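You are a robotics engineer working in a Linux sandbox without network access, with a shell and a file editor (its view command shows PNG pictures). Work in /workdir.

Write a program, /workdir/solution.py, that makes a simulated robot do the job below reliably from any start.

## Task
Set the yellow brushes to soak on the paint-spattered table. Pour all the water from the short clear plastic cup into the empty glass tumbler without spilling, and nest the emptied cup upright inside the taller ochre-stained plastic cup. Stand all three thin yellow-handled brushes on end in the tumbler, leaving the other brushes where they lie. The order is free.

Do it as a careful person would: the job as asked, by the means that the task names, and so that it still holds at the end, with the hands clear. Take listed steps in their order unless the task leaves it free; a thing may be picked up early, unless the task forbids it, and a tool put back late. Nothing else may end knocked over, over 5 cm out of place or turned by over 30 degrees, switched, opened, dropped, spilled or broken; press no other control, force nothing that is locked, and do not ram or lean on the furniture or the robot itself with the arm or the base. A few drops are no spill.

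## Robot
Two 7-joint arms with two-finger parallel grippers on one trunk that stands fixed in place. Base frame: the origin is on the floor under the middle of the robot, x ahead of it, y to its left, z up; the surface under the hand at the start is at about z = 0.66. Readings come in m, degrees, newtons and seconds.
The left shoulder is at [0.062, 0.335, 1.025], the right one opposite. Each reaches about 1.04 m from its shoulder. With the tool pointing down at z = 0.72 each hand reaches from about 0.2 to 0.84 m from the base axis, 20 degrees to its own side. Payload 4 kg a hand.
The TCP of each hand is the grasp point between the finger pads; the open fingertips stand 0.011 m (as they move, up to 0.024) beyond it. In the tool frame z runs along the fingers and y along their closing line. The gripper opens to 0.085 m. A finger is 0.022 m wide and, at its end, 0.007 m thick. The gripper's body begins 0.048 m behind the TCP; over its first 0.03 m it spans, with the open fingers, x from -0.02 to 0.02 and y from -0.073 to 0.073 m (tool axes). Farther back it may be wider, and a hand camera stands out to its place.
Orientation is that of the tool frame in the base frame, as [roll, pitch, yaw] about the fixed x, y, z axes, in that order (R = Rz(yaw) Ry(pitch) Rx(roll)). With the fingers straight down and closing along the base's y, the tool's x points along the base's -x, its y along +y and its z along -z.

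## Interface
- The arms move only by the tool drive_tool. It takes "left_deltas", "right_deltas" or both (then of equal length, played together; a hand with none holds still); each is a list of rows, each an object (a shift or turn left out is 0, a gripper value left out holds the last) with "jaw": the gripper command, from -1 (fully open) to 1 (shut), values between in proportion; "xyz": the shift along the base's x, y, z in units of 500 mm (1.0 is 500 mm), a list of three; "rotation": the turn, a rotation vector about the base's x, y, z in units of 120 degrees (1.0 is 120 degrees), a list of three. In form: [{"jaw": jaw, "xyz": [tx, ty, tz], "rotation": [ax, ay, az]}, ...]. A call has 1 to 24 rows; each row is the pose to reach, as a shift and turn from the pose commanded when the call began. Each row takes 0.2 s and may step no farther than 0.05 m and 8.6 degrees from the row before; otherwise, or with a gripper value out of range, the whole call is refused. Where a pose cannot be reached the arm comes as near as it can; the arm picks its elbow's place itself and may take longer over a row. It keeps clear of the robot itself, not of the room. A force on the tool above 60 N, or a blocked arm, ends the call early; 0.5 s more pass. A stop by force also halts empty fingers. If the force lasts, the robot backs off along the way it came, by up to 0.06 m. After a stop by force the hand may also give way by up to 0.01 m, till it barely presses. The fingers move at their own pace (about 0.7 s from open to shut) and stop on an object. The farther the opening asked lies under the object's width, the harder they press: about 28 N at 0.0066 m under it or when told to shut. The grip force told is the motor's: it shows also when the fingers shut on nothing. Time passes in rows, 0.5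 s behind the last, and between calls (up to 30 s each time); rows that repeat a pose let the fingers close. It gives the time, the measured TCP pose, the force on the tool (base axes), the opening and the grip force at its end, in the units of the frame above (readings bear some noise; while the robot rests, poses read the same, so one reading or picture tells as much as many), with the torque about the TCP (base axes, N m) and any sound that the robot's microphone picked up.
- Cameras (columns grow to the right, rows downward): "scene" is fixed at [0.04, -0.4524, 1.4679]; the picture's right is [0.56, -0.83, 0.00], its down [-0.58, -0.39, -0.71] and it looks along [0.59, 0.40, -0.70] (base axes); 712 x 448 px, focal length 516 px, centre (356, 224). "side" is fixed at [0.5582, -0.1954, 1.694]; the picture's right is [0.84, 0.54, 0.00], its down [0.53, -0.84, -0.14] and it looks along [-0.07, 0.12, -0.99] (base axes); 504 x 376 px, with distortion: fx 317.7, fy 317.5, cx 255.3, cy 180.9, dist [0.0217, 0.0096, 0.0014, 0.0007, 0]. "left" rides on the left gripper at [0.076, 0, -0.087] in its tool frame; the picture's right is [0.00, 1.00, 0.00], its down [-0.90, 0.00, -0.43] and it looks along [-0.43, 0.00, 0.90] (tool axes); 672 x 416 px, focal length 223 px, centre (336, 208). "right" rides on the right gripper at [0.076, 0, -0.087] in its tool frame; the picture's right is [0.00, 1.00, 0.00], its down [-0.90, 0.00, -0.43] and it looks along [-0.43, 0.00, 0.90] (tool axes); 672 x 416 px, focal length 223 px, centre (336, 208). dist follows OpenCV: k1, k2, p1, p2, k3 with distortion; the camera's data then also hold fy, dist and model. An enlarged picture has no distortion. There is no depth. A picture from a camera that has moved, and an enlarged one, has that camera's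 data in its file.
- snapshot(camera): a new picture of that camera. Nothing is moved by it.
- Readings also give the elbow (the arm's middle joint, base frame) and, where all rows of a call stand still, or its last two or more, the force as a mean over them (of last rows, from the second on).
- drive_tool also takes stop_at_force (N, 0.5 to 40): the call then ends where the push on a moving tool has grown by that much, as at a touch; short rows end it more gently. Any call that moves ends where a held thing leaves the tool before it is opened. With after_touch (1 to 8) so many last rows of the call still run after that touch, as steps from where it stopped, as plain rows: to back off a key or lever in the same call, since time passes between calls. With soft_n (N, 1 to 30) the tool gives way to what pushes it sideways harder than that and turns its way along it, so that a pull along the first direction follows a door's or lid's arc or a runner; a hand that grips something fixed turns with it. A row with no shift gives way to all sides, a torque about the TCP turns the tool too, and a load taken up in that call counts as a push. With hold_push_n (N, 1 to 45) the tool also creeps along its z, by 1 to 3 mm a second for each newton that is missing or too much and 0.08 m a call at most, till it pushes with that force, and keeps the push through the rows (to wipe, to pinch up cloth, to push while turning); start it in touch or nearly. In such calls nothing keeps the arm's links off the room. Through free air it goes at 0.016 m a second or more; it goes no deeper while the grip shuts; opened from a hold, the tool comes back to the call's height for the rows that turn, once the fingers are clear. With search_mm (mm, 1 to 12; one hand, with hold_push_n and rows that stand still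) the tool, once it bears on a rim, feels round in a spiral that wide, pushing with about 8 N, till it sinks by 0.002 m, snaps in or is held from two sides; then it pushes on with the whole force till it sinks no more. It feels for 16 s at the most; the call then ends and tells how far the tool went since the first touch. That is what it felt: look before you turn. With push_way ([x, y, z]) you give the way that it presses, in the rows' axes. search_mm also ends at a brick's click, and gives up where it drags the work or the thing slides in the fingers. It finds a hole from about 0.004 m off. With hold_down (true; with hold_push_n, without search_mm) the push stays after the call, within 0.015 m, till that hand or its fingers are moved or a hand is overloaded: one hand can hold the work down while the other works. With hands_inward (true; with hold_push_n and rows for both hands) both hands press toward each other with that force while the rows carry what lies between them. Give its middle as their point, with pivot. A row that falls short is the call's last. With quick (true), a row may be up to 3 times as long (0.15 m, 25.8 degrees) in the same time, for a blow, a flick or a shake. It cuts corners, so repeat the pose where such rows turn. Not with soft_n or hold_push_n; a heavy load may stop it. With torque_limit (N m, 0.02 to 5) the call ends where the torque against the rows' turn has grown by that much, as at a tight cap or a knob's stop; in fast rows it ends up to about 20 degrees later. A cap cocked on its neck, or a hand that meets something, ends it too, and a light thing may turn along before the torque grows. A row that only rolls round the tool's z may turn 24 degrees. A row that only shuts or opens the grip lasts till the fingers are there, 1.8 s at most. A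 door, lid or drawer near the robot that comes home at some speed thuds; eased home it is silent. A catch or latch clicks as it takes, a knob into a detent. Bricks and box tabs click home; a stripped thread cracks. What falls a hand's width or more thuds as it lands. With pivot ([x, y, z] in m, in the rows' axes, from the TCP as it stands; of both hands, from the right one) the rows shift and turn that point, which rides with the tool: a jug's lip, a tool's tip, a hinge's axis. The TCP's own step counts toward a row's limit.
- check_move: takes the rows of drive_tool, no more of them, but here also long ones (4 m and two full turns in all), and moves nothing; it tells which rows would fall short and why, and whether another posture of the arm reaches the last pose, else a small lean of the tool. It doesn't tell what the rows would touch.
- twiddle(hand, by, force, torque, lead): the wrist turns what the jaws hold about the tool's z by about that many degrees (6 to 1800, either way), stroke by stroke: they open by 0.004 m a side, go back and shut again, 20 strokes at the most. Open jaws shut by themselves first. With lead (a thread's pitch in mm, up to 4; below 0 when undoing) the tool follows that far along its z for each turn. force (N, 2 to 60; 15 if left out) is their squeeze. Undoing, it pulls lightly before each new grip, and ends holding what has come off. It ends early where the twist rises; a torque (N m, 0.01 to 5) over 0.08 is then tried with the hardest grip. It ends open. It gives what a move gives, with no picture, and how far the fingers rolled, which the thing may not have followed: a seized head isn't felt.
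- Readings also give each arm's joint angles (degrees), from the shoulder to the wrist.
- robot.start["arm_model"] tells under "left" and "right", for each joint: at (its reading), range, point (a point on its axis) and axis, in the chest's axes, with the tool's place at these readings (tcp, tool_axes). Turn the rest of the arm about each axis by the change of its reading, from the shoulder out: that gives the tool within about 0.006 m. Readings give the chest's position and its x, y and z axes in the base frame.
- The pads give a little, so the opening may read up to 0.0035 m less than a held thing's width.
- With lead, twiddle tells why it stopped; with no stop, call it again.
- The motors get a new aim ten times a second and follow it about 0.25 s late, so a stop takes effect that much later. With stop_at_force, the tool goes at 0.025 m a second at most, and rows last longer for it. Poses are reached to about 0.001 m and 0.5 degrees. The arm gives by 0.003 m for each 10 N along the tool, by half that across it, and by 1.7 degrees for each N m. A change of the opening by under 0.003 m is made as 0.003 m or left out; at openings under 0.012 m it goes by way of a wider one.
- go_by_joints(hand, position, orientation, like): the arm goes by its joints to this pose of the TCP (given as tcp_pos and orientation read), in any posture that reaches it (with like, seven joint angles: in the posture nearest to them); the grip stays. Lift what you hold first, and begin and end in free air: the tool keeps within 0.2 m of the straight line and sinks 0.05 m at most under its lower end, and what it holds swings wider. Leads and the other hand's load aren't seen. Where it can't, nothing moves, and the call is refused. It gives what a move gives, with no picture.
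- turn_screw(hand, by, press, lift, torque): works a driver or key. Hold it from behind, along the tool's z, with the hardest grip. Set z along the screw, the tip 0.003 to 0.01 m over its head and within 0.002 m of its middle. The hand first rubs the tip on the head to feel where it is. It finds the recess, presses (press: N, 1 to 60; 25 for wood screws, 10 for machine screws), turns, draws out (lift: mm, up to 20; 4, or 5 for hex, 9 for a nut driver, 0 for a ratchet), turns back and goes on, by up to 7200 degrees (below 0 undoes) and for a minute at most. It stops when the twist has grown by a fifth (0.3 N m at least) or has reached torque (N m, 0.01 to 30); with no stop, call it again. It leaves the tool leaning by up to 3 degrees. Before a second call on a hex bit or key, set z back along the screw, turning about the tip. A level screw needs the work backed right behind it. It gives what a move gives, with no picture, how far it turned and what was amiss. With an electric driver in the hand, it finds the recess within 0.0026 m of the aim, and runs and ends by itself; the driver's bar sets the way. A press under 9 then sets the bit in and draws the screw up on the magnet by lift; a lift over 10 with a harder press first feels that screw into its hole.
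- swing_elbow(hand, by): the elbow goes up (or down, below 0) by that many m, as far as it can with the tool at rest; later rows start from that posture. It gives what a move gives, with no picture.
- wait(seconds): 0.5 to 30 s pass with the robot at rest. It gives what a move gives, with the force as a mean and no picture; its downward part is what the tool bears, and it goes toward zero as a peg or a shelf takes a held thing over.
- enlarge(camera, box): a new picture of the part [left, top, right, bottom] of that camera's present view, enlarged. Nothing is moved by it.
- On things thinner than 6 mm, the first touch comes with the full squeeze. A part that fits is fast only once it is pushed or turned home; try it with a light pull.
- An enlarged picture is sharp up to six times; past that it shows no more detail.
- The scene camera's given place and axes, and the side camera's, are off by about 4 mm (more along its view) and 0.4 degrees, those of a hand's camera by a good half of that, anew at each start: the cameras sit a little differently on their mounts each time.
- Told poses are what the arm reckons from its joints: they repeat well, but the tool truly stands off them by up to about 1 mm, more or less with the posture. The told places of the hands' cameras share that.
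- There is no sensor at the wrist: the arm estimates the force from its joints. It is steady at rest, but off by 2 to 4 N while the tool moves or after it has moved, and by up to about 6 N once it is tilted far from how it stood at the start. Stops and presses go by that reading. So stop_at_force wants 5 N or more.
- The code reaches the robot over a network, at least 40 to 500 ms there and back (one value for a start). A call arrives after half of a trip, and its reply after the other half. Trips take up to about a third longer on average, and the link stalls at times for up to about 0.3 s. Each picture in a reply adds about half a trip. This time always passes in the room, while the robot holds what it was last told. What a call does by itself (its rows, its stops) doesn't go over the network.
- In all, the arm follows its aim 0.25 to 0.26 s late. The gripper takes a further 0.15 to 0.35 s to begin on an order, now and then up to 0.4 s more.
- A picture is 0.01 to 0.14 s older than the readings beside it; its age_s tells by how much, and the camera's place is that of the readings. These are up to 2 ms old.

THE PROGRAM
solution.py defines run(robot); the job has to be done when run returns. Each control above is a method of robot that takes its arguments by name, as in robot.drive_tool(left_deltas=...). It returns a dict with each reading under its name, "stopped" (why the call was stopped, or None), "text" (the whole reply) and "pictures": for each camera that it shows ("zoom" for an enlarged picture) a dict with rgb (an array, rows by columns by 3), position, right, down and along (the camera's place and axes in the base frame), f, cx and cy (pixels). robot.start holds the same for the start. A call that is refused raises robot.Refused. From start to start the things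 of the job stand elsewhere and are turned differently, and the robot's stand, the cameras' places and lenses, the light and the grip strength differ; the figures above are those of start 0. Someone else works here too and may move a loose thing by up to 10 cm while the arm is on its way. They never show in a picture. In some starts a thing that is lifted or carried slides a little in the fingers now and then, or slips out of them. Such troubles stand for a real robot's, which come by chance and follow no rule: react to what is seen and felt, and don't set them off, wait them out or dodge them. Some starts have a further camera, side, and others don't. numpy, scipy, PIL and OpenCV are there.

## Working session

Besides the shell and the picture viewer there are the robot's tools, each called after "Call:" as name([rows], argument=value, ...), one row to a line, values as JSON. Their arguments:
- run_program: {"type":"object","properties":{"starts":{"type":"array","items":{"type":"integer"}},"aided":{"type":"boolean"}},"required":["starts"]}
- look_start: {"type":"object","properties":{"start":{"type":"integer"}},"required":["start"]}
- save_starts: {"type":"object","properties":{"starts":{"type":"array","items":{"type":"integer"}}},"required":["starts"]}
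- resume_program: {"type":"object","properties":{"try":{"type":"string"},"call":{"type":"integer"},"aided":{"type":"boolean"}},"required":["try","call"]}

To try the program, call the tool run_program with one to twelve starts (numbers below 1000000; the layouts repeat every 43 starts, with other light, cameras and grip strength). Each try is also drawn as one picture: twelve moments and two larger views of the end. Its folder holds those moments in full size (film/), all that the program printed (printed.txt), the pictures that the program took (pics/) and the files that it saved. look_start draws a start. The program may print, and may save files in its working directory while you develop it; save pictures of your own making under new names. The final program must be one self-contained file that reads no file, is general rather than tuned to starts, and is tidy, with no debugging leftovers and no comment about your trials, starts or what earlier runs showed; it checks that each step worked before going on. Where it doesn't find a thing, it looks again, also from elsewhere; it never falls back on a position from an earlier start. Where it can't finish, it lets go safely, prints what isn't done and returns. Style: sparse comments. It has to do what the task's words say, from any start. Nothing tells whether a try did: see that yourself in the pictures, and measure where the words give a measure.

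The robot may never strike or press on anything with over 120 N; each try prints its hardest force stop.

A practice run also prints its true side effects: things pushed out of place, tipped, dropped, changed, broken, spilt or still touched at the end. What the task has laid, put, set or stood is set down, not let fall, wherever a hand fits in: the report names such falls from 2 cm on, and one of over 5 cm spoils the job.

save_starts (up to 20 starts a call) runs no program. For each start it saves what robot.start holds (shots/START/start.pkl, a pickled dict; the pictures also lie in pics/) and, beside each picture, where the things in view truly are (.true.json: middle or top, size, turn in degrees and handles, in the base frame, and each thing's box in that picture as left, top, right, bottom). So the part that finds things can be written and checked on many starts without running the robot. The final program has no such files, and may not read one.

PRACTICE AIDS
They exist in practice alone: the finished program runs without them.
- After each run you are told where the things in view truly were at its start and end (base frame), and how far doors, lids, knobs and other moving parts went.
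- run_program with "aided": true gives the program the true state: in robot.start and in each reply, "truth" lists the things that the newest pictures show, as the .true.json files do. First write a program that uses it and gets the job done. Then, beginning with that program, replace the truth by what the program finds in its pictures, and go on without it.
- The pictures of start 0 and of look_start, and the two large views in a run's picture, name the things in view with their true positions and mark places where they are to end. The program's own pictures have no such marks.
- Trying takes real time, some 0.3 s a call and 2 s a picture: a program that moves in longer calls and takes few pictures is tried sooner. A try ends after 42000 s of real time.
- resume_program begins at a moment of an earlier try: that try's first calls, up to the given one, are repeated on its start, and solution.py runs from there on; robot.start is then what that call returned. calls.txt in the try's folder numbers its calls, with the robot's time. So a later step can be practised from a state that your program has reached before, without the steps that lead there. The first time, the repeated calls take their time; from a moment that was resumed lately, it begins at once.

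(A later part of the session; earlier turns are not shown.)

```bash
cd /workdir && cat src/a_core.py src/b_hand.py
```

```text
"""Pours the cup into the tumbler, nests the cup, and stands the yellow brushes in the water, bristles down.

All places come from the two hand cameras. Lengths are in metres, angles in radians, and poses are 4 x 4 matrices.
"""
import itertools

import cv2
import numpy as np
from scipy import ndimage, optimize
from scipy.spatial.transform import Rotation

UP = np.array([0.0, 0.0, 1.0])
TABLE_Z = 0.66

# Vessels: foot radius, rim radius, height.
CUP = (0.025, 0.037, 0.078)
GLASS = (0.031, 0.035, 0.100)
OCHRE = (0.029, 0.042, 0.113)
GLASS_FLOOR = 0.009
OCHRE_RIM_Z = 0.852
TAPER = np.arctan((CUP[1] - CUP[0] - 0.003) / CUP[2])
LAST_TILT = np.radians(112)

BRUSHES = 3
BRUSH_RADIUS = 0.003
HEAD = 0.045  # bristles and ferrule

OPEN, CUP_OPENING, BRUSH_OPENING = 0.085, 0.024, 0.02
PINCH_RADIUS, PINCH_DEPTH = 0.0305, 0.031


class Failed(Exception):
    """A step didn't work."""


# ---------------------------------------------------------------- poses

def unit(v):
    return v / (np.linalg.norm(v, axis=-1, keepdims=True) + 1e-12)


def heading(angle):
    return np.array([np.cos(angle), np.sin(angle), 0.0])


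def turn(axis, angle):
    """Rotation matrices about a unit axis, for one angle or an array of them."""
    k = np.cross(np.eye(3), axis)
    angle = np.asarray(angle, float)[..., None, None]
    return np.eye(3) + np.sin(angle) * k + (1 - np.cos(angle)) * (k @ k)


def pose(point, axes):
    point, axes = np.asarray(point, float), np.asarray(axes, float)
    out = np.zeros(np.broadcast_shapes(point.shape[:-1], axes.shape[:-2]) + (4, 4))
    out[..., :3, :3], out[..., :3, 3], out[..., 3, 3] = axes, point, 1
    return out


def aim(azimuth, pitch):
    """Tool axes that point along the azimuth, pitched down, with the camera uppermost."""
    return turn(UP, azimuth) @ turn([0, 1, 0], pitch) @ np.array([[0, 0, 1], [0, -1, 0], [1, 0, 0]])


def shifted(frame, by):
    out = frame.copy()
    out[..., :3, 3] += by
    return out


def carry(frame, points):
    """Points (n, 3) given in one or many frames, in those frames' parent."""
    return points @ np.swapaxes(frame[..., :3, :3], -1, -2) + frame[..., None, :3, 3]


def rotvec(matrix):
    return Rotation.from_matrix(matrix.reshape(-1, 3, 3)).as_rotvec().reshape(matrix.shape[:-1])


def gap(a, b):
    """Shift and rotation vector that lead from pose a to pose b."""
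    return b[..., :3, 3] - a[..., :3, 3], rotvec(b[..., :3, :3] @ np.swapaxes(a[..., :3, :3], -1, -2))


def line(a, b, steps):
    """Poses on the straight way from a (left out) to b."""
    shift, spin = gap(a, b)
    t = np.arange(1, steps + 1)[:, None] / steps
    return pose(a[:3, 3] + t * shift, Rotation.from_rotvec(t * spin).as_matrix() @ a[:3, :3])


# ---------------------------------------------------------------- shapes

def tip_depth(opening):
    """How far the fingertips stand beyond the TCP."""
    return 0.93 * np.sqrt(0.0572 ** 2 - (opening / 2 - 0.005) ** 2) - 0.029


def hand_balls(opening):
    """Balls (x, y, z, radius) that cover the hand and wrist, in the tool frame."""
    h, tip = opening / 2, tip_depth(opening)
    low, high = np.array([0, h + 0.018, tip - 0.052, 0.019]), np.array([0, 0.052 + 0.05 * h, -0.07 - 0.4 * h, 0.02])
    side = [(s * x, h + y, tip - z, r) for s in (-1, 1) for x, y, z, r in
            ((0.0075, 0.0035, 0.0035, 0.005), (0.007, 0.005, 0.015, 0.006), (0.005, 0.007, 0.029, 0.008))]
    side += [low, (low + high) / 2, high, (0, 0.018, -0.078, 0.028), (-0.042, 0.008, -0.1, 0.021),
             (-0.042, 0.008, -0.116, 0.021), (0.06, 0.025, -0.162, 0.034)]
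    middle = [(0.079, 0, -0.103, 0.026), (0, 0, -0.108, 0.044), (0, 0, -0.14, 0.052), (0, 0, -0.18, 0.058),
              (0, 0, -0.22, 0.06), (0, 0, -0.26, 0.064), (0, 0, -0.31, 0.082)]
    return np.vstack([side, np.array(side) * [1, -1, 1, 1], middle])


def vessel_balls(size):
    """Small balls over a vessel's wall; its frame lies at the middle of its foot."""
    foot, rim, height = size
    return np.array([(*((foot + t * (rim - foot) - 0.002) * heading(a)[:2]), 0.002 + t * (height - 0.004), 0.002)
                     for t in (0, 0.33, 0.67, 1) for a in np.arange(12) * np.pi / 6])


def rod_balls(a, b, radius, count):
    return np.c_[np.linspace(a, b, count), np.full(count, radius)]


def moved(frame, balls):
    return np.c_[carry(frame, balls[:, :3]), balls[:, 3]]


def box(frame, *bounds):
    bounds = np.reshape(bounds, (3, 2))
    middle, half = bounds.mean(1), np.diff(bounds)[:, 0] / 2

    def distance(p):
        d = np.abs((p - frame[:3, 3]) @ frame[:3, :3] - middle) - half
        return np.linalg.norm(np.maximum(d, 0), axis=-1) + np.minimum(d.max(-1), 0)
    return distance


def rod(a, b, radius):
    def distance(p):
        t = np.clip((p - a) @ (b - a) / ((b - a) @ (b - a)), 0, 1)
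        return np.linalg.norm(p - a - t[..., None] * (b - a), axis=-1) - radius
    return distance


def vessel(foot_point, size):
    foot, rim, height = size

    def distance(p):
        p = p - foot_point
        out = np.hypot(p[..., 0], p[..., 1]) - foot - (rim - foot) * np.clip(p[..., 2] / height, 0, 1)
        above = p[..., 2] - height
        return np.hypot(np.maximum(out, 0), np.maximum(above, 0)) + np.minimum(np.maximum(out, above), 0)
    return distance


def furniture(table):
    """Keep-out zones round the table. Its frame lies at the free corner: x runs along the
    front edge toward the easel, and y points away from the wall."""
    def at(*p):
        return carry(table, np.array([p]))[0]
    return [
        box(table, 0, 0.6, -0.48, 0, 0, TABLE_Z - 0.008),
        box(table, -0.005, 0.51, -0.48, -0.342, 0, 0.695),  # trays
        box(table, 0, 0.51, -0.48, -0.352, 0, 0.746),  # paint pots
        box(table, 0.286, 0.446, -0.44, -0.315, 0.739, 0.845),  # basket
        box(table, 0.256, 0.49, -0.455, -0.292, 0.842, 0.848),  # card
        rod(at(0.217, -0.34, 0.849), at(0.44, -0.39, 0.849), 0.005),  # brush on the card
        box(table, 0.365, 0.49, -0.145, 0.02, 0, 0.708),  # rag
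        vessel(at(0.479, -0.145, TABLE_Z), (0.058, 0.058, 0.075)),  # mug
        box(table, -2, 2, -1, -0.479, 0, 3),  # wall
        box(table, -0.32, 0.19, -1, -0.44, 0.965, 3),  # panels
        box(table, 0.19, 1, -1, -0.433, 0.96, 3),
        box(table, 0.25, 1, -1, -0.433, 0.875, 3),
        rod(at(-0.045, -0.235, 0.5), at(-0.094, -0.404, 1.19), 0.025),  # maulstick
        box(table, 0.53, 1, -1, 2, 0, 0.77),  # easel
        box(table, 0.55, 1, -0.125, 2, 0, 1.0),
        box(table, 0.59, 1, -0.125, 2, 0, 1.8),
        box(table, -2, -0.46, -1, 0.7, 0, 0.9),  # workbench
        box(table, -2, -0.55, -1, 0.1, 0, 1.6),
    ]


def clearance(centres, radii, obstacles):
    """Least distance between balls and obstacles, over the last axis of the balls."""
    return np.min([(distance(centres) - radii).min(-1) for distance in obstacles], axis=0)


def swept(poses, balls, obstacles):
    return clearance(carry(poses, balls[:, :3]), balls[:, 3], obstacles)


class Arm:
    """Kinematics for batches of postures."""

    def __init__(self, start, hand):
        model = start["arm_model"][hand]
        chest, origin = np.array(start["chest axes"]).T, np.array(start["chest position"])
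        self.zero = np.radians(model["at"])
        self.limits = np.radians(model["range"]).T
        self.points = np.array(model["point"]) @ chest.T + origin
        self.axes = unit(np.array(model["axis"]) @ chest.T)
        tool_axes = Rotation.from_matrix(chest @ np.array(model["tool_axes"]).T).as_matrix()
        self.tool = pose(chest @ model["tcp"] + origin, tool_axes)

    def forward(self, q):
        """Tool pose, joint points and joint axes."""
        frame, points, axes = pose(np.zeros(q.shape[:-1] + (3,)), np.eye(3)), [], []
        for i, (point, axis) in enumerate(zip(self.points, self.axes)):
            points.append(frame[..., :3, :3] @ point + frame[..., :3, 3])
            axes.append(frame[..., :3, :3] @ axis)
            spin = turn(axis, q[..., i] - self.zero[i])
            frame = frame @ pose(point - spin @ point, spin)
        return frame @ self.tool, np.stack(points, -2), np.stack(axes, -2)

    def solve(self, q, goal, rounds):
        """Least-squares steps toward the goal, as the arm itself takes them."""
        for _ in range(rounds):
            tool, points, axes = self.forward(q)
            jacobian = np.concatenate([np.cross(axes, tool[..., None, :3, 3] - points), axes], -1)
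            error = np.concatenate(gap(tool, goal), -1)[..., None]
            square = np.swapaxes(jacobian, -1, -2) @ jacobian + 1e-4 * np.eye(6)
            step = (jacobian @ np.linalg.solve(square, error))[..., 0]
            q = q + step / np.maximum(1, np.abs(step).max(-1, keepdims=True) / 0.5)
        return q

    def follow(self, q, paths):
        """Postures (n, steps, 7) along the paths, and whether each path is reached throughout."""
        postures = []
        for k in range(paths.shape[1]):
            q = self.solve(q, paths[:, k], 3)
            postures.append(q)
        postures = np.stack(postures, 1)
        shift, spin = gap(self.forward(postures)[0], paths)
        return postures, (np.abs(shift).max((1, 2)) < 0.001) & (np.abs(spin).max((1, 2)) < 0.01)

    def slack(self, q):
        return np.minimum(q - self.limits[0], self.limits[1] - q).min(-1)

    def links(self, q):
        """Ball centres along the upper arm and the forearm."""
        points = self.forward(q)[1]
        shoulder, elbow, wrist = (points[..., i, None, :] for i in (1, 3, 5))
        return np.concatenate([shoulder + np.linspace(0.4, 1, 5)[:, None] * (elbow - shoulder),
                               elbow + np.linspace(0.2, 0.8, 4)[:, None] * (wrist - elbow)], -2)


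# ---------------------------------------------------------------- moving

LINK_RADII = np.array([0.07, 0.07, 0.075, 0.08, 0.09, 0.075, 0.07, 0.07, 0.07])
SEED_RANGE = np.radians([[-50, 20, -60, 70, -110, -90, -170], [30, 55, 30, 120, 110, 90, 170]])
NO_BALLS = np.zeros((0, 4))


class Hand:
    """One arm: its readings, its plans and its moves."""

    def __init__(self, robot, name):
        self.robot, self.name = robot, name
        self.arm = Arm(robot.start, name)
        self.random = np.random.default_rng(1)
        self.load = NO_BALLS
        self.read(robot.start)
        self.plain = View(robot.start["pictures"][name])
        self.lens = np.linalg.inv(self.pose) @ self.plain.frame
        self.mount, self.white = np.eye(4), np.ones(3)

    def read(self, reply):
        self.q = np.radians(reply[self.name + "_joint angles"])
        axes = Rotation.from_euler("xyz", reply[self.name + "_orientation"], degrees=True).as_matrix()
        self.pose = pose(reply[self.name + "_tcp_pos"], axes)
        self.opening = reply[self.name + "_grip_width"]
        return reply["stopped"]

    def look(self, points, zoom=4):
        """A view of these points, put together from enlarged pictures."""
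        full = np.array(self.plain.grey.shape[::-1])
        tile = full // zoom
        pixels = self.plain.pixels(carry(self.plain.frame @ np.linalg.inv(self.pose @ self.lens), points))
        low, high = np.clip([pixels.min(0), pixels.max(0)], 0, full)
        counts = np.clip(np.ceil((high - low) / tile), 1, zoom).astype(int)
        corner = np.clip((low + high - counts * tile) / 2, 0, full - counts * tile).astype(int)
        rows = [[self.robot.enlarge(camera=self.name, box=(np.tile(corner + tile * (i, j), 2) + [0, 0, *tile]).tolist())
                 ["pictures"]["zoom"] for i in range(counts[0])] for j in range(counts[1])]
        rgb = np.vstack([np.hstack([picture["rgb"] for picture in row]) for row in rows])
        return View({**rows[0][0], "rgb": rgb}, self.mount, self.white)

    def body(self):
        """This arm as obstacles for the other one."""
        _, shoulder, _, elbow, _, wrist, _ = self.arm.forward(self.q)[1]
        flange, tcp = carry(self.pose, np.array([[0.02, 0, -0.15], [0, 0, -0.04]]))
        return [rod(shoulder, elbow, 0.08), rod(elbow, wrist, 0.08), rod(wrist, flange, 0.08), rod(flange, tcp, 0.1)]

    def room(self, q, balls, obstacles):
        """Clearance of the hand and the links in these postures."""
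        return np.minimum(swept(self.arm.forward(q)[0], balls, obstacles),
                          clearance(self.arm.links(q), LINK_RADII, obstacles))

    def rate(self, q, paths, obstacles, least_slack=0.09):
        """The cost of following each path from its posture, infinite where it can't be done."""
        postures, reached = self.arm.follow(q, paths)
        slack = self.arm.slack(postures).min(1)
        free = clearance(self.arm.links(postures), LINK_RADII, obstacles).min(1)
        travel = np.abs(np.diff(postures, axis=1)).sum(1).max(1)
        cost = 4 * np.maximum(0, 0.4 - slack) + 25 * np.maximum(0, 0.05 - free) + 0.1 * travel
        return np.where(reached & (slack > least_slack) & (free > 0), cost, np.inf)

    def postures(self, options, obstacles):
        """The options with postures from which their paths can be followed, the cheapest first."""
        if not options:
            return []
        seeds = 4 + 500 // len(options)
        paths, costs = (np.array([option[k] for option in options]) for k in (0, 1))
        index = np.repeat(np.arange(len(options)), seeds)
        q = self.random.uniform(*SEED_RANGE, (len(index), 7))
        toward = paths[index, 0, :2, 3] - self.arm.points[0, :2]
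        q[:, 0] += np.arctan2(toward[:, 1], toward[:, 0])
        q[::seeds] = self.q
        q = (self.arm.solve(q, paths[index, 0], 25) + np.pi) % (2 * np.pi) - np.pi
        points = self.arm.forward(q)[1]
        usable = (self.arm.slack(q) > 0.09) & (points[:, 3, 2] > points[:, 1, 2] + 0.1) & (q[:, 1] > 0)
        index, q = index[usable], q[usable]
        if not len(index):
            return []
        cost = self.rate(q, paths[index], obstacles) + costs[index]
        cost += np.abs(q - self.q) @ [0.2, 0.2, 0.2, 0.1, 0.2, 0.2, 0.03]
        return [(options[index[k]], q[k]) for k in np.argsort(cost) if np.isfinite(cost[k])]

    def route(self, goal, obstacles):
        """Postures to pass on the way to the goal posture, or None. Breeds random ways till one is clear."""
        balls = np.vstack([hand_balls(self.opening), self.load])
        ends = self.room(np.array([self.q, goal]), balls, obstacles) - 0.002
        ways = np.linspace(self.q, goal, 4)[None]
        for spread in (0.3, 0.5, 0.3, 0.3, 0.2, 0.2, 0.1, 0.1, 0):
            q = np.moveaxis(np.linspace(ways[:, :-1], ways[:, 1:], 14), 0, 2).reshape(len(ways), -1, 7)
            tcp = self.arm.forward(q)[0][..., :3, 3]
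            away = np.linalg.norm(tcp[:, :, None] - tcp[:, None, [0, -1]], axis=-1)
            need = np.minimum(0.03, (ends + 0.15 * away).min(-1))
            lack = np.maximum(0, need - self.room(q, balls, obstacles)).sum(1)
            length = sum(np.linalg.norm(np.diff(x, axis=1), axis=-1).sum(1) for x in (tcp, 0.1 * q))
            order = np.argsort(length + 20 * lack + 10 * (lack > 0))
            if not lack[order[0]]:
                return ways[order[0], 1:] if len(ways) > 1 else [goal]
            ways = np.resize(ways[order[:5]], (80, 4, 7))
            ways[5:, 1:3] += spread * (self.random.normal(size=(75, 1, 7)) + self.random.normal(size=(75, 2, 7)) / 2)
            ways[:, 1:3] = np.clip(ways[:, 1:3], *self.arm.limits + [[0.05], [-0.05]])
        return None

    def travel(self, route):
        """Goes by the joints, in hops short enough to keep to the planned line. Tells whether it got there."""
        for goal in route:
            start = self.q
            hops = int(np.ceil((np.abs(goal - start) / [0.6, 0.6, 0.6, 0.6, 0.8, 0.8, 1.5]).max()))
            for k in range(1, hops + 1):
                q = start + (goal - start) * k / hops
                tool = self.arm.forward(q)[0]
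                try:
                    stop = self.read(self.robot.go_by_joints(
                        hand=self.name, position=tool[:3, 3].tolist(), like=np.degrees(q).tolist(),
                        orientation=Rotation.from_matrix(tool[:3, :3]).as_euler("xyz", degrees=True).tolist()))
                except self.robot.Refused:
                    return False
                if stop:
                    raise Failed(stop)
        return True

    def begin(self, options, obstacles):
        """Of options that begin with a tool path and a cost, gives the best, with the hand at its start."""
        tried = []
        for option, goal in self.postures(options, obstacles):
            if len(tried) < 8 and all(np.abs(goal - other).max() > 0.3 for other in tried):
                tried.append(goal)
                route = self.route(goal, obstacles)
                if route is not None and self.travel(route) and self.reaches(option[0]):
                    return option
        raise Failed("no way for the arm")

    def choose(self, options, obstacles):
        """The best of such options whose path goes on from where the hand is."""
        if options:
            paths, costs = (np.array([option[k] for option in options]) for k in (0, 1))
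            costs += self.rate(np.tile(self.q, (len(paths), 1)), paths, obstacles, 0.04)
            for k in np.argsort(costs):
                if np.isfinite(costs[k]) and self.reaches(paths[k]):
                    return options[k]
        raise Failed("no way for the arm from here")

    def gaze(self, eyes, costs, target, obstacles):
        """Takes the camera to one of these places, with the target clear of the fingers in its picture."""
        sight = self.lens @ pose(np.zeros(3), turn([1, 0, 0], 0.35))
        rolls = turn(UP, np.radians(range(0, 360, 30)))
        poses = np.concatenate([pose(eye, aim(np.arctan2(y, x), -np.arcsin(z)) @ rolls) @ np.linalg.inv(sight)
                                for eye, (x, y, z) in zip(eyes, unit(target - eyes))])
        free = swept(poses, hand_balls(self.opening), obstacles) > 0.02
        self.begin(list(zip(poses[free, None], np.repeat(costs, len(rolls))[free])), obstacles)

    def rows(self, poses, **jaw):
        rows = [{"xyz": (shift / 0.5).tolist(), "rotation": (np.degrees(spin) / 120).tolist(), **jaw}
                for shift, spin in zip(*gap(self.pose, poses))]
        return {self.name + "_deltas": rows}

    def reaches(self, path):
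        try:
            return len(path) < 2 or "fall short" not in self.robot.check_move(**self.rows(path))["text"]
        except self.robot.Refused:
            return False

    def send(self, rows, **extra):
        return self.read(self.robot.drive_tool(**rows, **extra))

    def drive(self, path, step=0.03, spin=6.0, **extra):
        """Follows the poses in eased rows of at most step metres and spin degrees. Tells why it stopped, if so."""
        path = np.concatenate([self.pose[None], np.reshape(path, (-1, 4, 4))])
        shifts, spins = gap(path[:-1], path[1:])
        lengths = np.maximum(np.linalg.norm(shifts, axis=1) / step, np.degrees(np.linalg.norm(spins, axis=1)) / spin)
        marks = np.r_[0, np.cumsum(lengths + 1e-9)]
        calls = int(np.ceil(marks[-1] / 21))
        for part in range(calls):
            count = int(np.ceil(marks[-1] / calls)) + 2
            pace = np.minimum(3, np.minimum(np.arange(1, count + 1), np.arange(count, 0, -1)))
            along = (part + np.cumsum(pace) / pace.sum()) * marks[-1] / calls
            k = np.clip(np.searchsorted(marks, along) - 1, 0, len(lengths) - 1)
            t = ((along - marks[k]) / np.diff(marks)[k])[:, None]
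            axes = Rotation.from_rotvec(t * spins[k]).as_matrix() @ path[k, :3, :3]
            stop = self.send(self.rows(pose(path[k, :3, 3] + t * shifts[k], axes)), **extra)
            if stop:
                return stop
        return None

    def move(self, path, **settings):
        stop = self.drive(path, **settings)
        if stop:
            raise Failed(stop)

    def grip(self, opening):
        self.send(self.rows(np.array([self.pose] * 3), jaw=1 - 2 * opening / OPEN))

    def shut(self):
        self.send(self.rows(self.pose[None], jaw=1))


def trunk(start):
    """The robot's stand, mast and shoulder posts as obstacles."""
    shoulders = [Arm(start, name).points[1] for name in ("left", "right")]
    return [box(np.eye(4), -0.12, 0.16, -0.48, 0.48, 0, 0.75),
            rod(np.array([-0.045, 0, 0.7]), np.array([-0.045, 0, 1.7]), 0.05),
            *(rod(shoulder * [1, 1, 0], shoulder, 0.06) for shoulder in shoulders)]
```

```bash
cd /workdir && cat src/c_plan.py src/d_view.py src/e_find.py src/f_brush.py
```

```text
# ---------------------------------------------------------------- the cup's motions

def pinch(lean):
    """Tool pose, in the cup's frame, with the wall on the x side deep between the fingers.
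    The tool leans along the wall, over its camera."""
    out, along, _ = np.eye(3)
    axes = turn(along, TAPER) @ turn(out, lean) @ np.stack([along, out, -UP], 1) @ turn(UP, np.pi * (lean > 0))
    back = tip_depth(0.005) - (PINCH_DEPTH - 0.011 * abs(np.sin(lean))) / np.cos(lean)
    return pose(np.array([PINCH_RADIUS, -0.01 * np.tan(lean), CUP[2]]) - back * axes[:, 2], axes)


def fingertips(held):
    """How high over the cup's foot the fingers end."""
    return carry(held, np.array([[x, 0, tip_depth(0.005)] for x in (-0.011, 0.011)]))[:, 2].min()


def pouring(glass, way, yaw, tilts):
    """Cup poses that tip it along the way while its lip stays over the tumbler's mouth."""
    axes = turn(heading(way + np.pi / 2), tilts) @ turn(UP, yaw)
    lip = CUP[1] * heading(way - yaw) + CUP[2] * UP
    rise = np.clip(0.031 / np.tan(np.minimum(tilts + TAPER, 1.5)), 0.02, CUP[2] + 0.012)
    return pose(glass - 0.01 * heading(way) + (GLASS[2] + rise)[:, None] * UP - axes @ lip, axes)


def nesting(rim, away, yaw, depth):
    """Cup poses that bring its foot into the mouth at rim aslant, and right it as it sinks."""
    depths = np.r_[-0.09, -0.05, np.linspace(-0.022, depth, 7)]
    tilts = np.interp(depths, [-0.022, 0.012, 0.055], np.radians([30, 24, 0]))
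    axes = turn(heading(away + np.pi / 2), tilts) @ turn(UP, yaw)
    feet = rim - depths[:, None] * axes[:, :, 2]
    feet[:2] = feet[2] + np.array([[0.11], [0.05]]) * heading(away) + 0.008 * UP
    return pose(feet, axes)


# ---------------------------------------------------------------- the brushes' motions

def brush_grasp(reach, slant, facing):
    """Tool pose, in the brush's frame, that far from its tip, with the camera toward the butt (1) or the tip (-1).
    That frame lies at the tip of the bristles, with x along the handle and z up while the brush lies on the table."""
    axes = turn([0, 1, 0], slant) @ np.diag([facing, -facing, -1.0])
    lowest = tip_depth(0.005) * np.cos(slant) + 0.011 * abs(np.sin(slant))
    height = lowest - BRUSH_RADIUS + 0.0005
    return pose([reach + height * np.tan(slant), 0, height], axes)


def standing(glass, way, lean, spin):
    """Brush poses that lower its tip into the tumbler and leave it leaning along the way."""
    out = np.array([-0.003, -0.003, -0.008, -0.014, -0.019])
    heights = GLASS[2] + np.array([0.045, 0.02, -0.01, -0.05, GLASS_FLOOR + 0.005 - GLASS[2]])
    leans = np.minimum(lean, np.radians([14, 14, 14, 18, 30]))
    axes = turn(heading(way + np.pi / 2), leans) @ turn(UP, way + spin) @ turn([0, 1, 0], -np.pi / 2)
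    return pose(glass + out[:, None] * heading(way) + heights[:, None] * UP, axes)


def leaning(glass, way, length):
    """The two ends of a brush at rest in the tumbler."""
    tip = glass + GLASS_FLOOR * UP - 0.025 * heading(way)
    return tip, tip + length * unit(glass + GLASS[2] * UP + 0.029 * heading(way) - tip)


# ---------------------------------------------------------------- pictures

class View:
    """A picture and its camera. White is the mean colour of the table top, as that camera sees it."""

    def __init__(self, picture, mount=np.eye(4), white=None):
        self.rgb, self.white = np.asarray(picture["rgb"], np.float32), white
        self.grey = np.log(self.rgb.mean(2) + 12)
        axes = np.array([picture[name] for name in ("right", "down", "along")]).T
        self.frame = pose(picture["position"], axes) @ mount
        self.focal, self.centre = picture["f"], np.array([picture["cx"], picture["cy"]])

    def local(self, points):
        return (points - self.frame[:3, 3]) @ self.frame[:3, :3]

    def pixels(self, points):
        local = self.local(points)
        return self.centre + self.focal * local[..., :2] / np.maximum(local[..., 2:], 1e-3)

    def sees(self, points):
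        pixels = self.pixels(points)
        return ((pixels > 0) & (pixels < self.grey.shape[::-1])).all(-1)

    def shows(self, points):
        """Whether all the points are in the picture, and not behind the camera's own hand."""
        x, y, z = self.local(points).T
        return (self.sees(points) & (y < 0.05 * z + 0.5 * np.maximum(0, np.abs(x) - 0.2 * z))).all()

    def sample(self, image, points):
        return lookup(image, self.pixels(points))

    def tracer(self, point, width=0.002):
        """Gives a function that rates curves near the point, from 1 on a thin bright line to -1 on a dark one."""
        sigma = max(0.8, 0.45 * width * self.scale(point))
        smooth = blur(self.grey, sigma)
        xx, xy, yy = (cv2.Sobel(smooth, -1, *order) * sigma ** 2 / 4 for order in ((2, 0), (1, 1), (0, 2)))
        ridges = np.dstack([xx - yy, 2 * xy, xx + yy])
        ridges /= np.linalg.norm(ridges, axis=2, keepdims=True) + 0.03
        ridges[[0, -1]] = ridges[:, [0, -1]] = 0

        def rate(curves):
            pixels = self.pixels(curves).astype(np.float32)
            x, y = np.moveaxis(unit(np.roll(pixels, 1, -2) - np.roll(pixels, -1, -2)), -1, 0)
            a, b, c = np.moveaxis(lookup(ridges, pixels), -1, 0)
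            return (0.7 * (a * (x * x - y * y) + b * 2 * x * y) - 0.3 * c).mean(-1)
        return rate

    def scale(self, point):
        """Pixels to a metre at that point."""
        return self.focal / max(self.local(point)[2], 0.02)


def lookup(image, pixels):
    """The image's values at these pixels. Past its border the border's values go on."""
    rows = (pixels - 0.5).astype(np.float32).reshape(-1, pixels.shape[-2], 2)
    values = [cv2.remap(image, part, None, cv2.INTER_LINEAR, borderMode=cv2.BORDER_REPLICATE)
              for part in np.array_split(rows, len(rows) // 30000 + 1)]
    return np.concatenate(values).reshape(pixels.shape[:-1] + image.shape[2:])


def blur(image, sigma):
    return cv2.GaussianBlur(image, (0, 0), max(sigma, 0.1))


def grid(frame, xs, ys, z):
    """Points (len(xs), len(ys), 3) of a level patch in that frame."""
    return carry(frame, np.stack(np.broadcast_arrays(xs[:, None], ys, z), -1))


def peak(values):
    return np.unravel_index(np.argmax(values), values.shape)


def level(point, angle):
    return pose([point[0], point[1], 0], turn(UP, angle))


def find_table(views):
    """Rough frame at the table's free corner. The top is spattered, and two views agree at its height."""
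    cell = 0.004
    points = grid(np.eye(4), np.arange(0, 1.05, cell), np.arange(-0.7, 0.7, cell), TABLE_Z)
    seen = [ndimage.binary_erosion(view.sees(points), iterations=3) for view in views]
    flats = [view.sample(blur(view.grey, 0.6), points) for view in views]
    a, b = [(blur(flat, 0.8) - blur(flat, 3)) * mask for flat, mask in zip(flats, seen)]
    b = max((np.roll(b, by, (0, 1)) for by in itertools.product(range(-2, 3), repeat=2)), key=lambda c: (a * c).sum())
    agree = blur(a * b, 2.5) / np.sqrt((blur(a * a, 2.5) + 3e-4) * (blur(b * b, 2.5) + 3e-4))
    top = (agree - 0.35) * seen[0] * seen[1]
    for flat, mask in zip(flats, seen):
        busy = np.minimum(*(blur(np.abs(np.gradient(flat, axis=axis)), 1.2) for axis in (0, 1)))
        top += (np.minimum(busy / 0.08, 1) - 0.5) * mask * np.where(seen[0] & seen[1], 0.5, 1.5)
    near = np.arange(-90, 91) * cell
    best = (-np.inf, None)
    for angle in np.radians(range(-45, 180, 2)):
        x, y = np.moveaxis(grid(level((0, 0), -angle), near, near, 0), -1, 0)[:2]
        inside, round_it = [(x > -m) & (x < 0.24) & (y < m) & (y > -0.3) for m in (0, 0.05)]
        fit = cv2.filter2D(top, -1, (2.0 * inside - round_it) / inside.sum(), borderType=cv2.BORDER_CONSTANT)
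        fit[-unit(points[..., :2]) @ heading(angle + np.pi / 2)[:2] < 0.77] = -1
        best = max(best, (fit.max(), level(points[peak(fit)], angle)), key=lambda b: b[0])
    return best[1] if best[0] > 0.5 else None


def trim_table(views, table):
    """Moves the frame onto the two straight edges at which the spatter ends."""
    across, along = np.arange(-0.045, 0.0455, 0.001), np.arange(0.015, 0.3, 0.001)
    step = np.r_[np.ones(12), np.zeros(3), -np.ones(12)] / 12
    fits = []
    for angle in np.radians(np.arange(-6, 6.1, 0.2)):
        frame = table @ level((0, 0), angle)
        ends = []
        for edge in (grid(frame, along, across, TABLE_Z), np.swapaxes(grid(frame, -across, -along, TABLE_Z), 0, 1)):
            score = 0
            for view in views:
                slopes = np.abs(np.gradient(blur(view.sample(view.grey, edge), 0.7)))
                busy, straight = (np.minimum(slopes, 0.05) * view.sees(edge).all(1)[:, None]).mean(1)
                score = score + np.correlate(busy, step) + (straight - busy)[13:-13]
            ends.append(score)
        front, side = (across[13 + np.argmax(end)] for end in ends)
        fits.append((sum(end.max() for end in ends), frame @ level((-side, front), 0)))
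    return max(fits, key=lambda fit: fit[0])[1]


def nudge(values):
    """Poses from rows of a shift and a rotation vector."""
    return pose(values[:, :3], Rotation.from_rotvec(values[:, 3:]).as_matrix())


def ground(frames, rays):
    """Where rays, given in their cameras' frames, meet the table top."""
    rays = np.einsum("nij,nj->ni", frames[:, :3, :3], rays)
    return frames[:, :3, 3] + rays * (TABLE_Z - frames[:, 2, 3:]) / rays[:, 2:]


def calibrate(views, cameras, table):
    """Corrections for the mounts of two cameras that make all their views agree on the spatter."""
    half, play = 20, 15
    points = grid(table, np.arange(-0.015, 0.38, 0.001), np.arange(-0.35, 0.015, 0.001), TABLE_Z)
    flats = [view.sample(blur(view.grey, 0.5), points) for view in views]
    flats = [blur(flat, 1.2) - blur(flat, 6) for flat in flats]
    seen = [ndimage.minimum_filter(view.sees(points), 2 * half) for view in views]
    wide = half + play
    spots = list(itertools.product(*(range(wide, size - wide, 2 * half) for size in points.shape[:2])))
    which, rays = [], []
    for (a, b), (i, j) in itertools.product(itertools.combinations(range(len(views)), 2), spots):
        if seen[a][i, j] and seen[b][i, j]:
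            fit = cv2.matchTemplate(flats[b][i - wide:i + wide + 1, j - wide:j + wide + 1],
                                    flats[a][i - half:i + half + 1, j - half:j + half + 1], cv2.TM_CCOEFF_NORMED)
            if fit.max() > 0.6:
                which.append((a, b))
                twins = points[i, j], points[tuple(np.add(peak(fit), (i - play, j - play)))]
                rays.append([views[k].local(p) for p, k in zip(twins, (a, b))])
    if len(which) < 20:
        return None
    which, rays = np.array(which), np.array(rays)
    spread = np.tile(np.repeat([0.0025, 0.0045], 3), 2)

    def misfit(values):
        mounts = nudge((values * spread).reshape(2, 6))
        frames = np.array([view.frame @ mounts[camera] for view, camera in zip(views, cameras)])
        apart = (ground(frames[which[:, 0]], rays[:, 0]) - ground(frames[which[:, 1]], rays[:, 1]))[:, :2] / 0.0015
        return np.r_[0.4 * (apart / (1 + (apart ** 2).sum(1, keepdims=True)) ** 0.25).ravel(), values]
    return nudge((optimize.least_squares(misfit, np.zeros(12)).x * spread).reshape(2, 6))


# ---------------------------------------------------------------- vessels

def circle(radius, count=64):
    angles = np.arange(count) * 2 * np.pi / count
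    return radius * np.c_[np.cos(angles), np.sin(angles), np.zeros(count)]


def rim_rater(view, near, size):
    """Gives a function that rates places for the foot of a plastic cup, by its white rim."""
    rate = view.tracer(near + size[2] * UP)
    return lambda feet: rate(feet[:, None] + circle(size[1] - 0.001) + (size[2] - 0.0005) * UP)


def tumbler_rater(view, near, size):
    """The same for the tumbler: a dark rim, and a body that is hazier than the spatter round it."""
    foot, rim, height = size
    rate = view.tracer(near + height * UP)
    kernel = np.ones((round(0.002 * view.scale(near + height / 2 * UP)) | 1,) * 2, np.uint8)
    darkest = blur(cv2.erode(blur(view.grey, 0.7), kernel), 0.7)
    side, arc = np.linspace(0.05, 0.95, 16), np.linspace(-1.4, 1.4, 12)
    angles = np.r_[np.full(16, np.pi / 2), np.full(16, -np.pi / 2), arc, arc + np.pi]
    shares = np.r_[side, side, np.full(12, 0.02), np.ones(12)]

    def outline(frames, grown):
        radii = foot + shares * (rim - foot) + grown - 0.0015
        points = np.c_[radii * np.cos(angles), radii * np.sin(angles), shares * height]
        return view.sample(darkest, carry(frames, points))

    def rate_feet(feet):
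        x, y, _ = (view.frame[:3, 3] - feet).T
        frames = pose(feet, turn(UP, np.arctan2(y, x)))
        haze = [np.tanh((outline(frames, -by) - outline(frames, by)) / 0.3).mean(1) for by in (0.002, 0.004)]
        return np.mean(haze, 0) - rate(feet[:, None] + circle(rim - 0.0015, 48) + height * UP)
    return rate_feet


def around(point, reach, step=0.002):
    steps = np.arange(-round(reach / step), round(reach / step) + 1) * step
    return point + grid(np.eye(4), steps, steps, 0).reshape(-1, 3)


def best_place(raters, places):
    """The place at or close to one of these with the best mean rating, and that rating."""
    def rate(feet):
        return np.mean([rater(feet) for rater in raters], axis=0)
    ratings = np.concatenate([rate(part) for part in np.array_split(places, len(places) // 4000 + 1)])
    places = np.concatenate([around(place, 0.0015, 0.0005) for place in places[np.argsort(ratings)[-30:]]])
    ratings = rate(places)
    return places[np.argmax(ratings)], ratings.max()


def search(score, spread):
    """The values with the best score, about as far from zero as spread, and that score."""
    random = np.random.default_rng(0)
    values = spread * random.normal(size=(20000, len(spread))) * random.uniform(0.1, 1.5, (20000, 1))
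    for shrink in (0.25, 0.12, 0.06, 0.03, 0.015):
        best = values[np.argsort(score(values))[-40:]]
        values = np.vstack([best, np.repeat(best, 30, 0) + shrink * spread * random.normal(size=(1200, len(spread)))])
    scores = score(values)
    return values[np.argmax(scores)], scores.max()


def fit_held_cup(view, tool, held, slide):
    """The tool's pose in the frame of the pinched cup, and the rating of the cup's rim there.
    From the pinch as it was planned the cup can swivel, and sink by up to slide."""
    grip = pose([PINCH_RADIUS, 0, CUP[2] - 0.008], np.eye(3))
    frame = tool @ np.linalg.inv(held) @ grip
    rim = carry(np.linalg.inv(grip), circle(CUP[1] - 0.001) + (CUP[2] - 0.0005) * UP)
    rate = view.tracer(frame[:3, 3], 0.0025)
    spread = np.array([0.0012, 0.0015, 0.009, 0.12, 0.025, 0.005])

    def score(values):
        excess = np.abs(values[:, 2] - np.clip(values[:, 2], -slide, 0.002))
        return rate(carry(frame @ nudge(values), rim)) - 0.003 * ((values / spread) ** 2).sum(1) - 100 * excess
    values, rating = search(score, spread)
    return grip @ np.linalg.inv(frame @ nudge(values[None])[0]) @ tool, rating


# ---------------------------------------------------------------- brushes

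def tint(view, points):
    return np.log(view.sample(view.rgb, points) / view.white + 0.06)


def yellowness(view, points):
    """From 0 to 1: how much the colour at these points is that of the handles."""
    r, g, b = np.moveaxis(tint(view, points), -1, 0)
    return np.clip((g - b - 0.25) / 0.35, 0, 1) * np.clip((0.28 - np.abs(r - g - 0.05)) / 0.1, 0, 1) * view.sees(points)


def stripe(view, frames, along):
    """How much the x axes of these frames look like a handle, at the given distances along them."""
    across = np.array([-0.0045, -0.001, 0, 0.001, 0.0045])
    points = carry(frames, grid(np.eye(4), along, across, 0).reshape(-1, 3))
    yellow = yellowness(view, points).reshape(points.shape[:-2] + (len(along), 5))
    return yellow[..., 1:4].mean(-1) - 0.55 * yellow[..., [0, 4]].min(-1)


def trace_handle(view, frame, near, far):
    """Moves the frame's x axis onto the handle that lies close to it from near to far. Also rates it."""
    steps = np.array([(0, shift, 0, 0, 0, angle) for shift in np.linspace(-0.005, 0.005, 21)
                      for angle in np.radians(np.linspace(-3, 3, 21))])
    middle = level(((near + far) / 2, 0), 0)
    ratings = stripe(view, frame @ middle @ nudge(steps), np.arange(near, far, 0.002) - middle[0, 3]).mean(1)
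    best = np.average(steps, 0, np.exp((ratings - ratings.max()) / 0.03))
    return frame @ middle @ nudge(best[None])[0] @ np.linalg.inv(middle), ratings.max()


def handle_ends(view, frame, inside):
    """Where the handle that covers this distance along the frame's x axis begins and ends."""
    steps = np.arange(0, 0.25, 0.001)
    gains = [np.cumsum(stripe(view, frame, inside + way * steps) - 0.42) for way in (-1, 1)]
    return inside - steps[np.argmax(gains[0])], inside + steps[np.argmax(gains[1])]


def headedness(view, end):
    """Rates an end of a handle, out of which the frame's x axis points, as the one with the head:
    it is the thicker one, and a plain grey ferrule and dark bristles follow it."""
    along = np.arange(-0.025, 0.04, 0.001)
    colour = tint(view, grid(end, along, np.array([-0.0007, 0, 0.0007]), 0)).mean(1)
    colour -= np.median(colour[:22, :2])
    ferrule, bristles = colour[27:51] - (-0.2, -0.15, -0.08), colour[55:64] + 0.8
    flaws = [(np.abs(ferrule).mean(1), 0.5), (2 * ferrule.std(1), 0.4), (0.5 * np.abs(bristles).mean(1), 0.35),
             (2 * np.abs(ferrule[3:] - ferrule[:-3]).mean(1), 0.6)]
    width = np.median(yellowness(view, grid(end, along[5:23], np.linspace(-0.003, 0.003, 25), 0)), 0).mean()
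    return width - sum(np.minimum(flaw, most).mean() for flaw, most in flaws)


def find_brushes(view, table):
    """The yellow brushes that lie on the table, as (frame at the tip, length), the plainest first."""
    middle = table @ pose([0.23, -0.17, TABLE_Z + BRUSH_RADIUS], np.eye(3))
    steps = np.arange(-0.33, 0.33, 0.001)
    yellow = yellowness(view, grid(middle, steps, steps, 0)).astype(np.float32)
    yellow[np.abs(steps) > 0.27], yellow[:, np.abs(steps) > 0.195] = 0, 0
    spots = []
    for degrees in range(180):
        turned = cv2.warpAffine(yellow, cv2.getRotationMatrix2D((330, 330), -degrees, 1), yellow.shape)
        ridge = cv2.blur(turned, (3, 1)) - 0.55 * np.minimum(np.roll(turned, 5, 1), np.roll(turned, -5, 1))
        fit = cv2.blur(ridge, (1, 100))
        for i, j in zip(*np.nonzero((fit > 0.4) & (fit == cv2.dilate(fit, np.ones((61, 9)))))):
            spots.append((fit[i, j], middle @ level((0, 0), np.radians(degrees)) @ level((steps[i], steps[j]), 0)))
    brushes = []
    for _, frame in sorted(spots, key=lambda spot: -spot[0]):
        points = carry(frame, np.linspace([-0.05, 0, 0], [0.05, 0, 0], 10))
        if any(np.sum(rod(*brush_ends(*brush), 0.006)(points) < 0) > 3 for brush in brushes):
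            continue
        near, far = -0.05, 0.05
        for _ in range(2):
            frame, rating = trace_handle(view, frame, min(near, -0.04), max(far, 0.04))
            near, far = handle_ends(view, frame, 0)
            if rating < 0.5:
                break
        if rating > 0.5 and 0.09 < far - near < 0.26:
            if headedness(view, frame @ level((far, 0), 0)) > headedness(view, frame @ level((near, 0), np.pi)):
                frame, near, far = frame @ level((0, 0), np.pi), -far, -near
            brushes.append((frame @ level((near - HEAD, 0), 0), far - near + HEAD))
    return [(frame, length) for frame, length in brushes
            if view.shows(carry(frame, np.linspace([HEAD - 0.02, 0, 0], [length + 0.005, 0, 0], 10)))]


def brush_ends(frame, length):
    return frame[:3, 3], frame[:3, 3] + length * frame[:3, 0]


def rises_from(tumbler, view, frame, length):
    """Whether a brush that seems to lie on the table points at the tumbler's floor, from its mouth or beyond."""
    mouth = ground(view.frame[None], view.local(tumbler + GLASS[2] * UP)[None])[0]
    tip, butt = brush_ends(frame, length)
    behind = rod(tip, butt, 0.05)(mouth) < 0 or ((tip + butt) / 2 - mouth) @ (mouth - tumbler) > 0
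    return behind and abs((tumbler - tip) @ frame[:3, 1]) < 0.04


def count_standing(top, side, tumbler):
    """How many handles rise from the tumbler's floor and lean on its rim. Two may lie side by side."""
    tips = around(tumbler + GLASS_FLOOR * UP, 0.028, 0.007)
    tips = tips[np.linalg.norm(tips - tumbler, axis=1) < 0.031]
    rests = tumbler + GLASS[2] * UP + np.vstack([circle(radius, 240) for radius in (0.021, 0.025, 0.029)])
    handles = tips[:, None, None] + unit(rests - tips[:, None])[:, :, None] * np.linspace(0.105, 0.155, 16)[:, None]
    handles = handles.reshape(-1, 16, 3)
    ratings = yellowness(top, handles).mean(1) * (yellowness(side, handles).mean(1) > 0.5)
    lines = top.pixels(handles[np.argsort(-ratings)[:np.sum(ratings > 0.75)]]) / top.scale(tumbler + 0.13 * UP)
    count = 0
    while len(lines):
        x, y = unit(lines[0, -1] - lines[0, 0])
        offsets = (lines[:, 8] - lines[0, 8]) @ [y, -x]
        bundle = np.abs(offsets) < 0.0075
        count += np.searchsorted([0.0015, 0.006], np.ptp(offsets[bundle]))
        lines = lines[~bundle]
    return count
```

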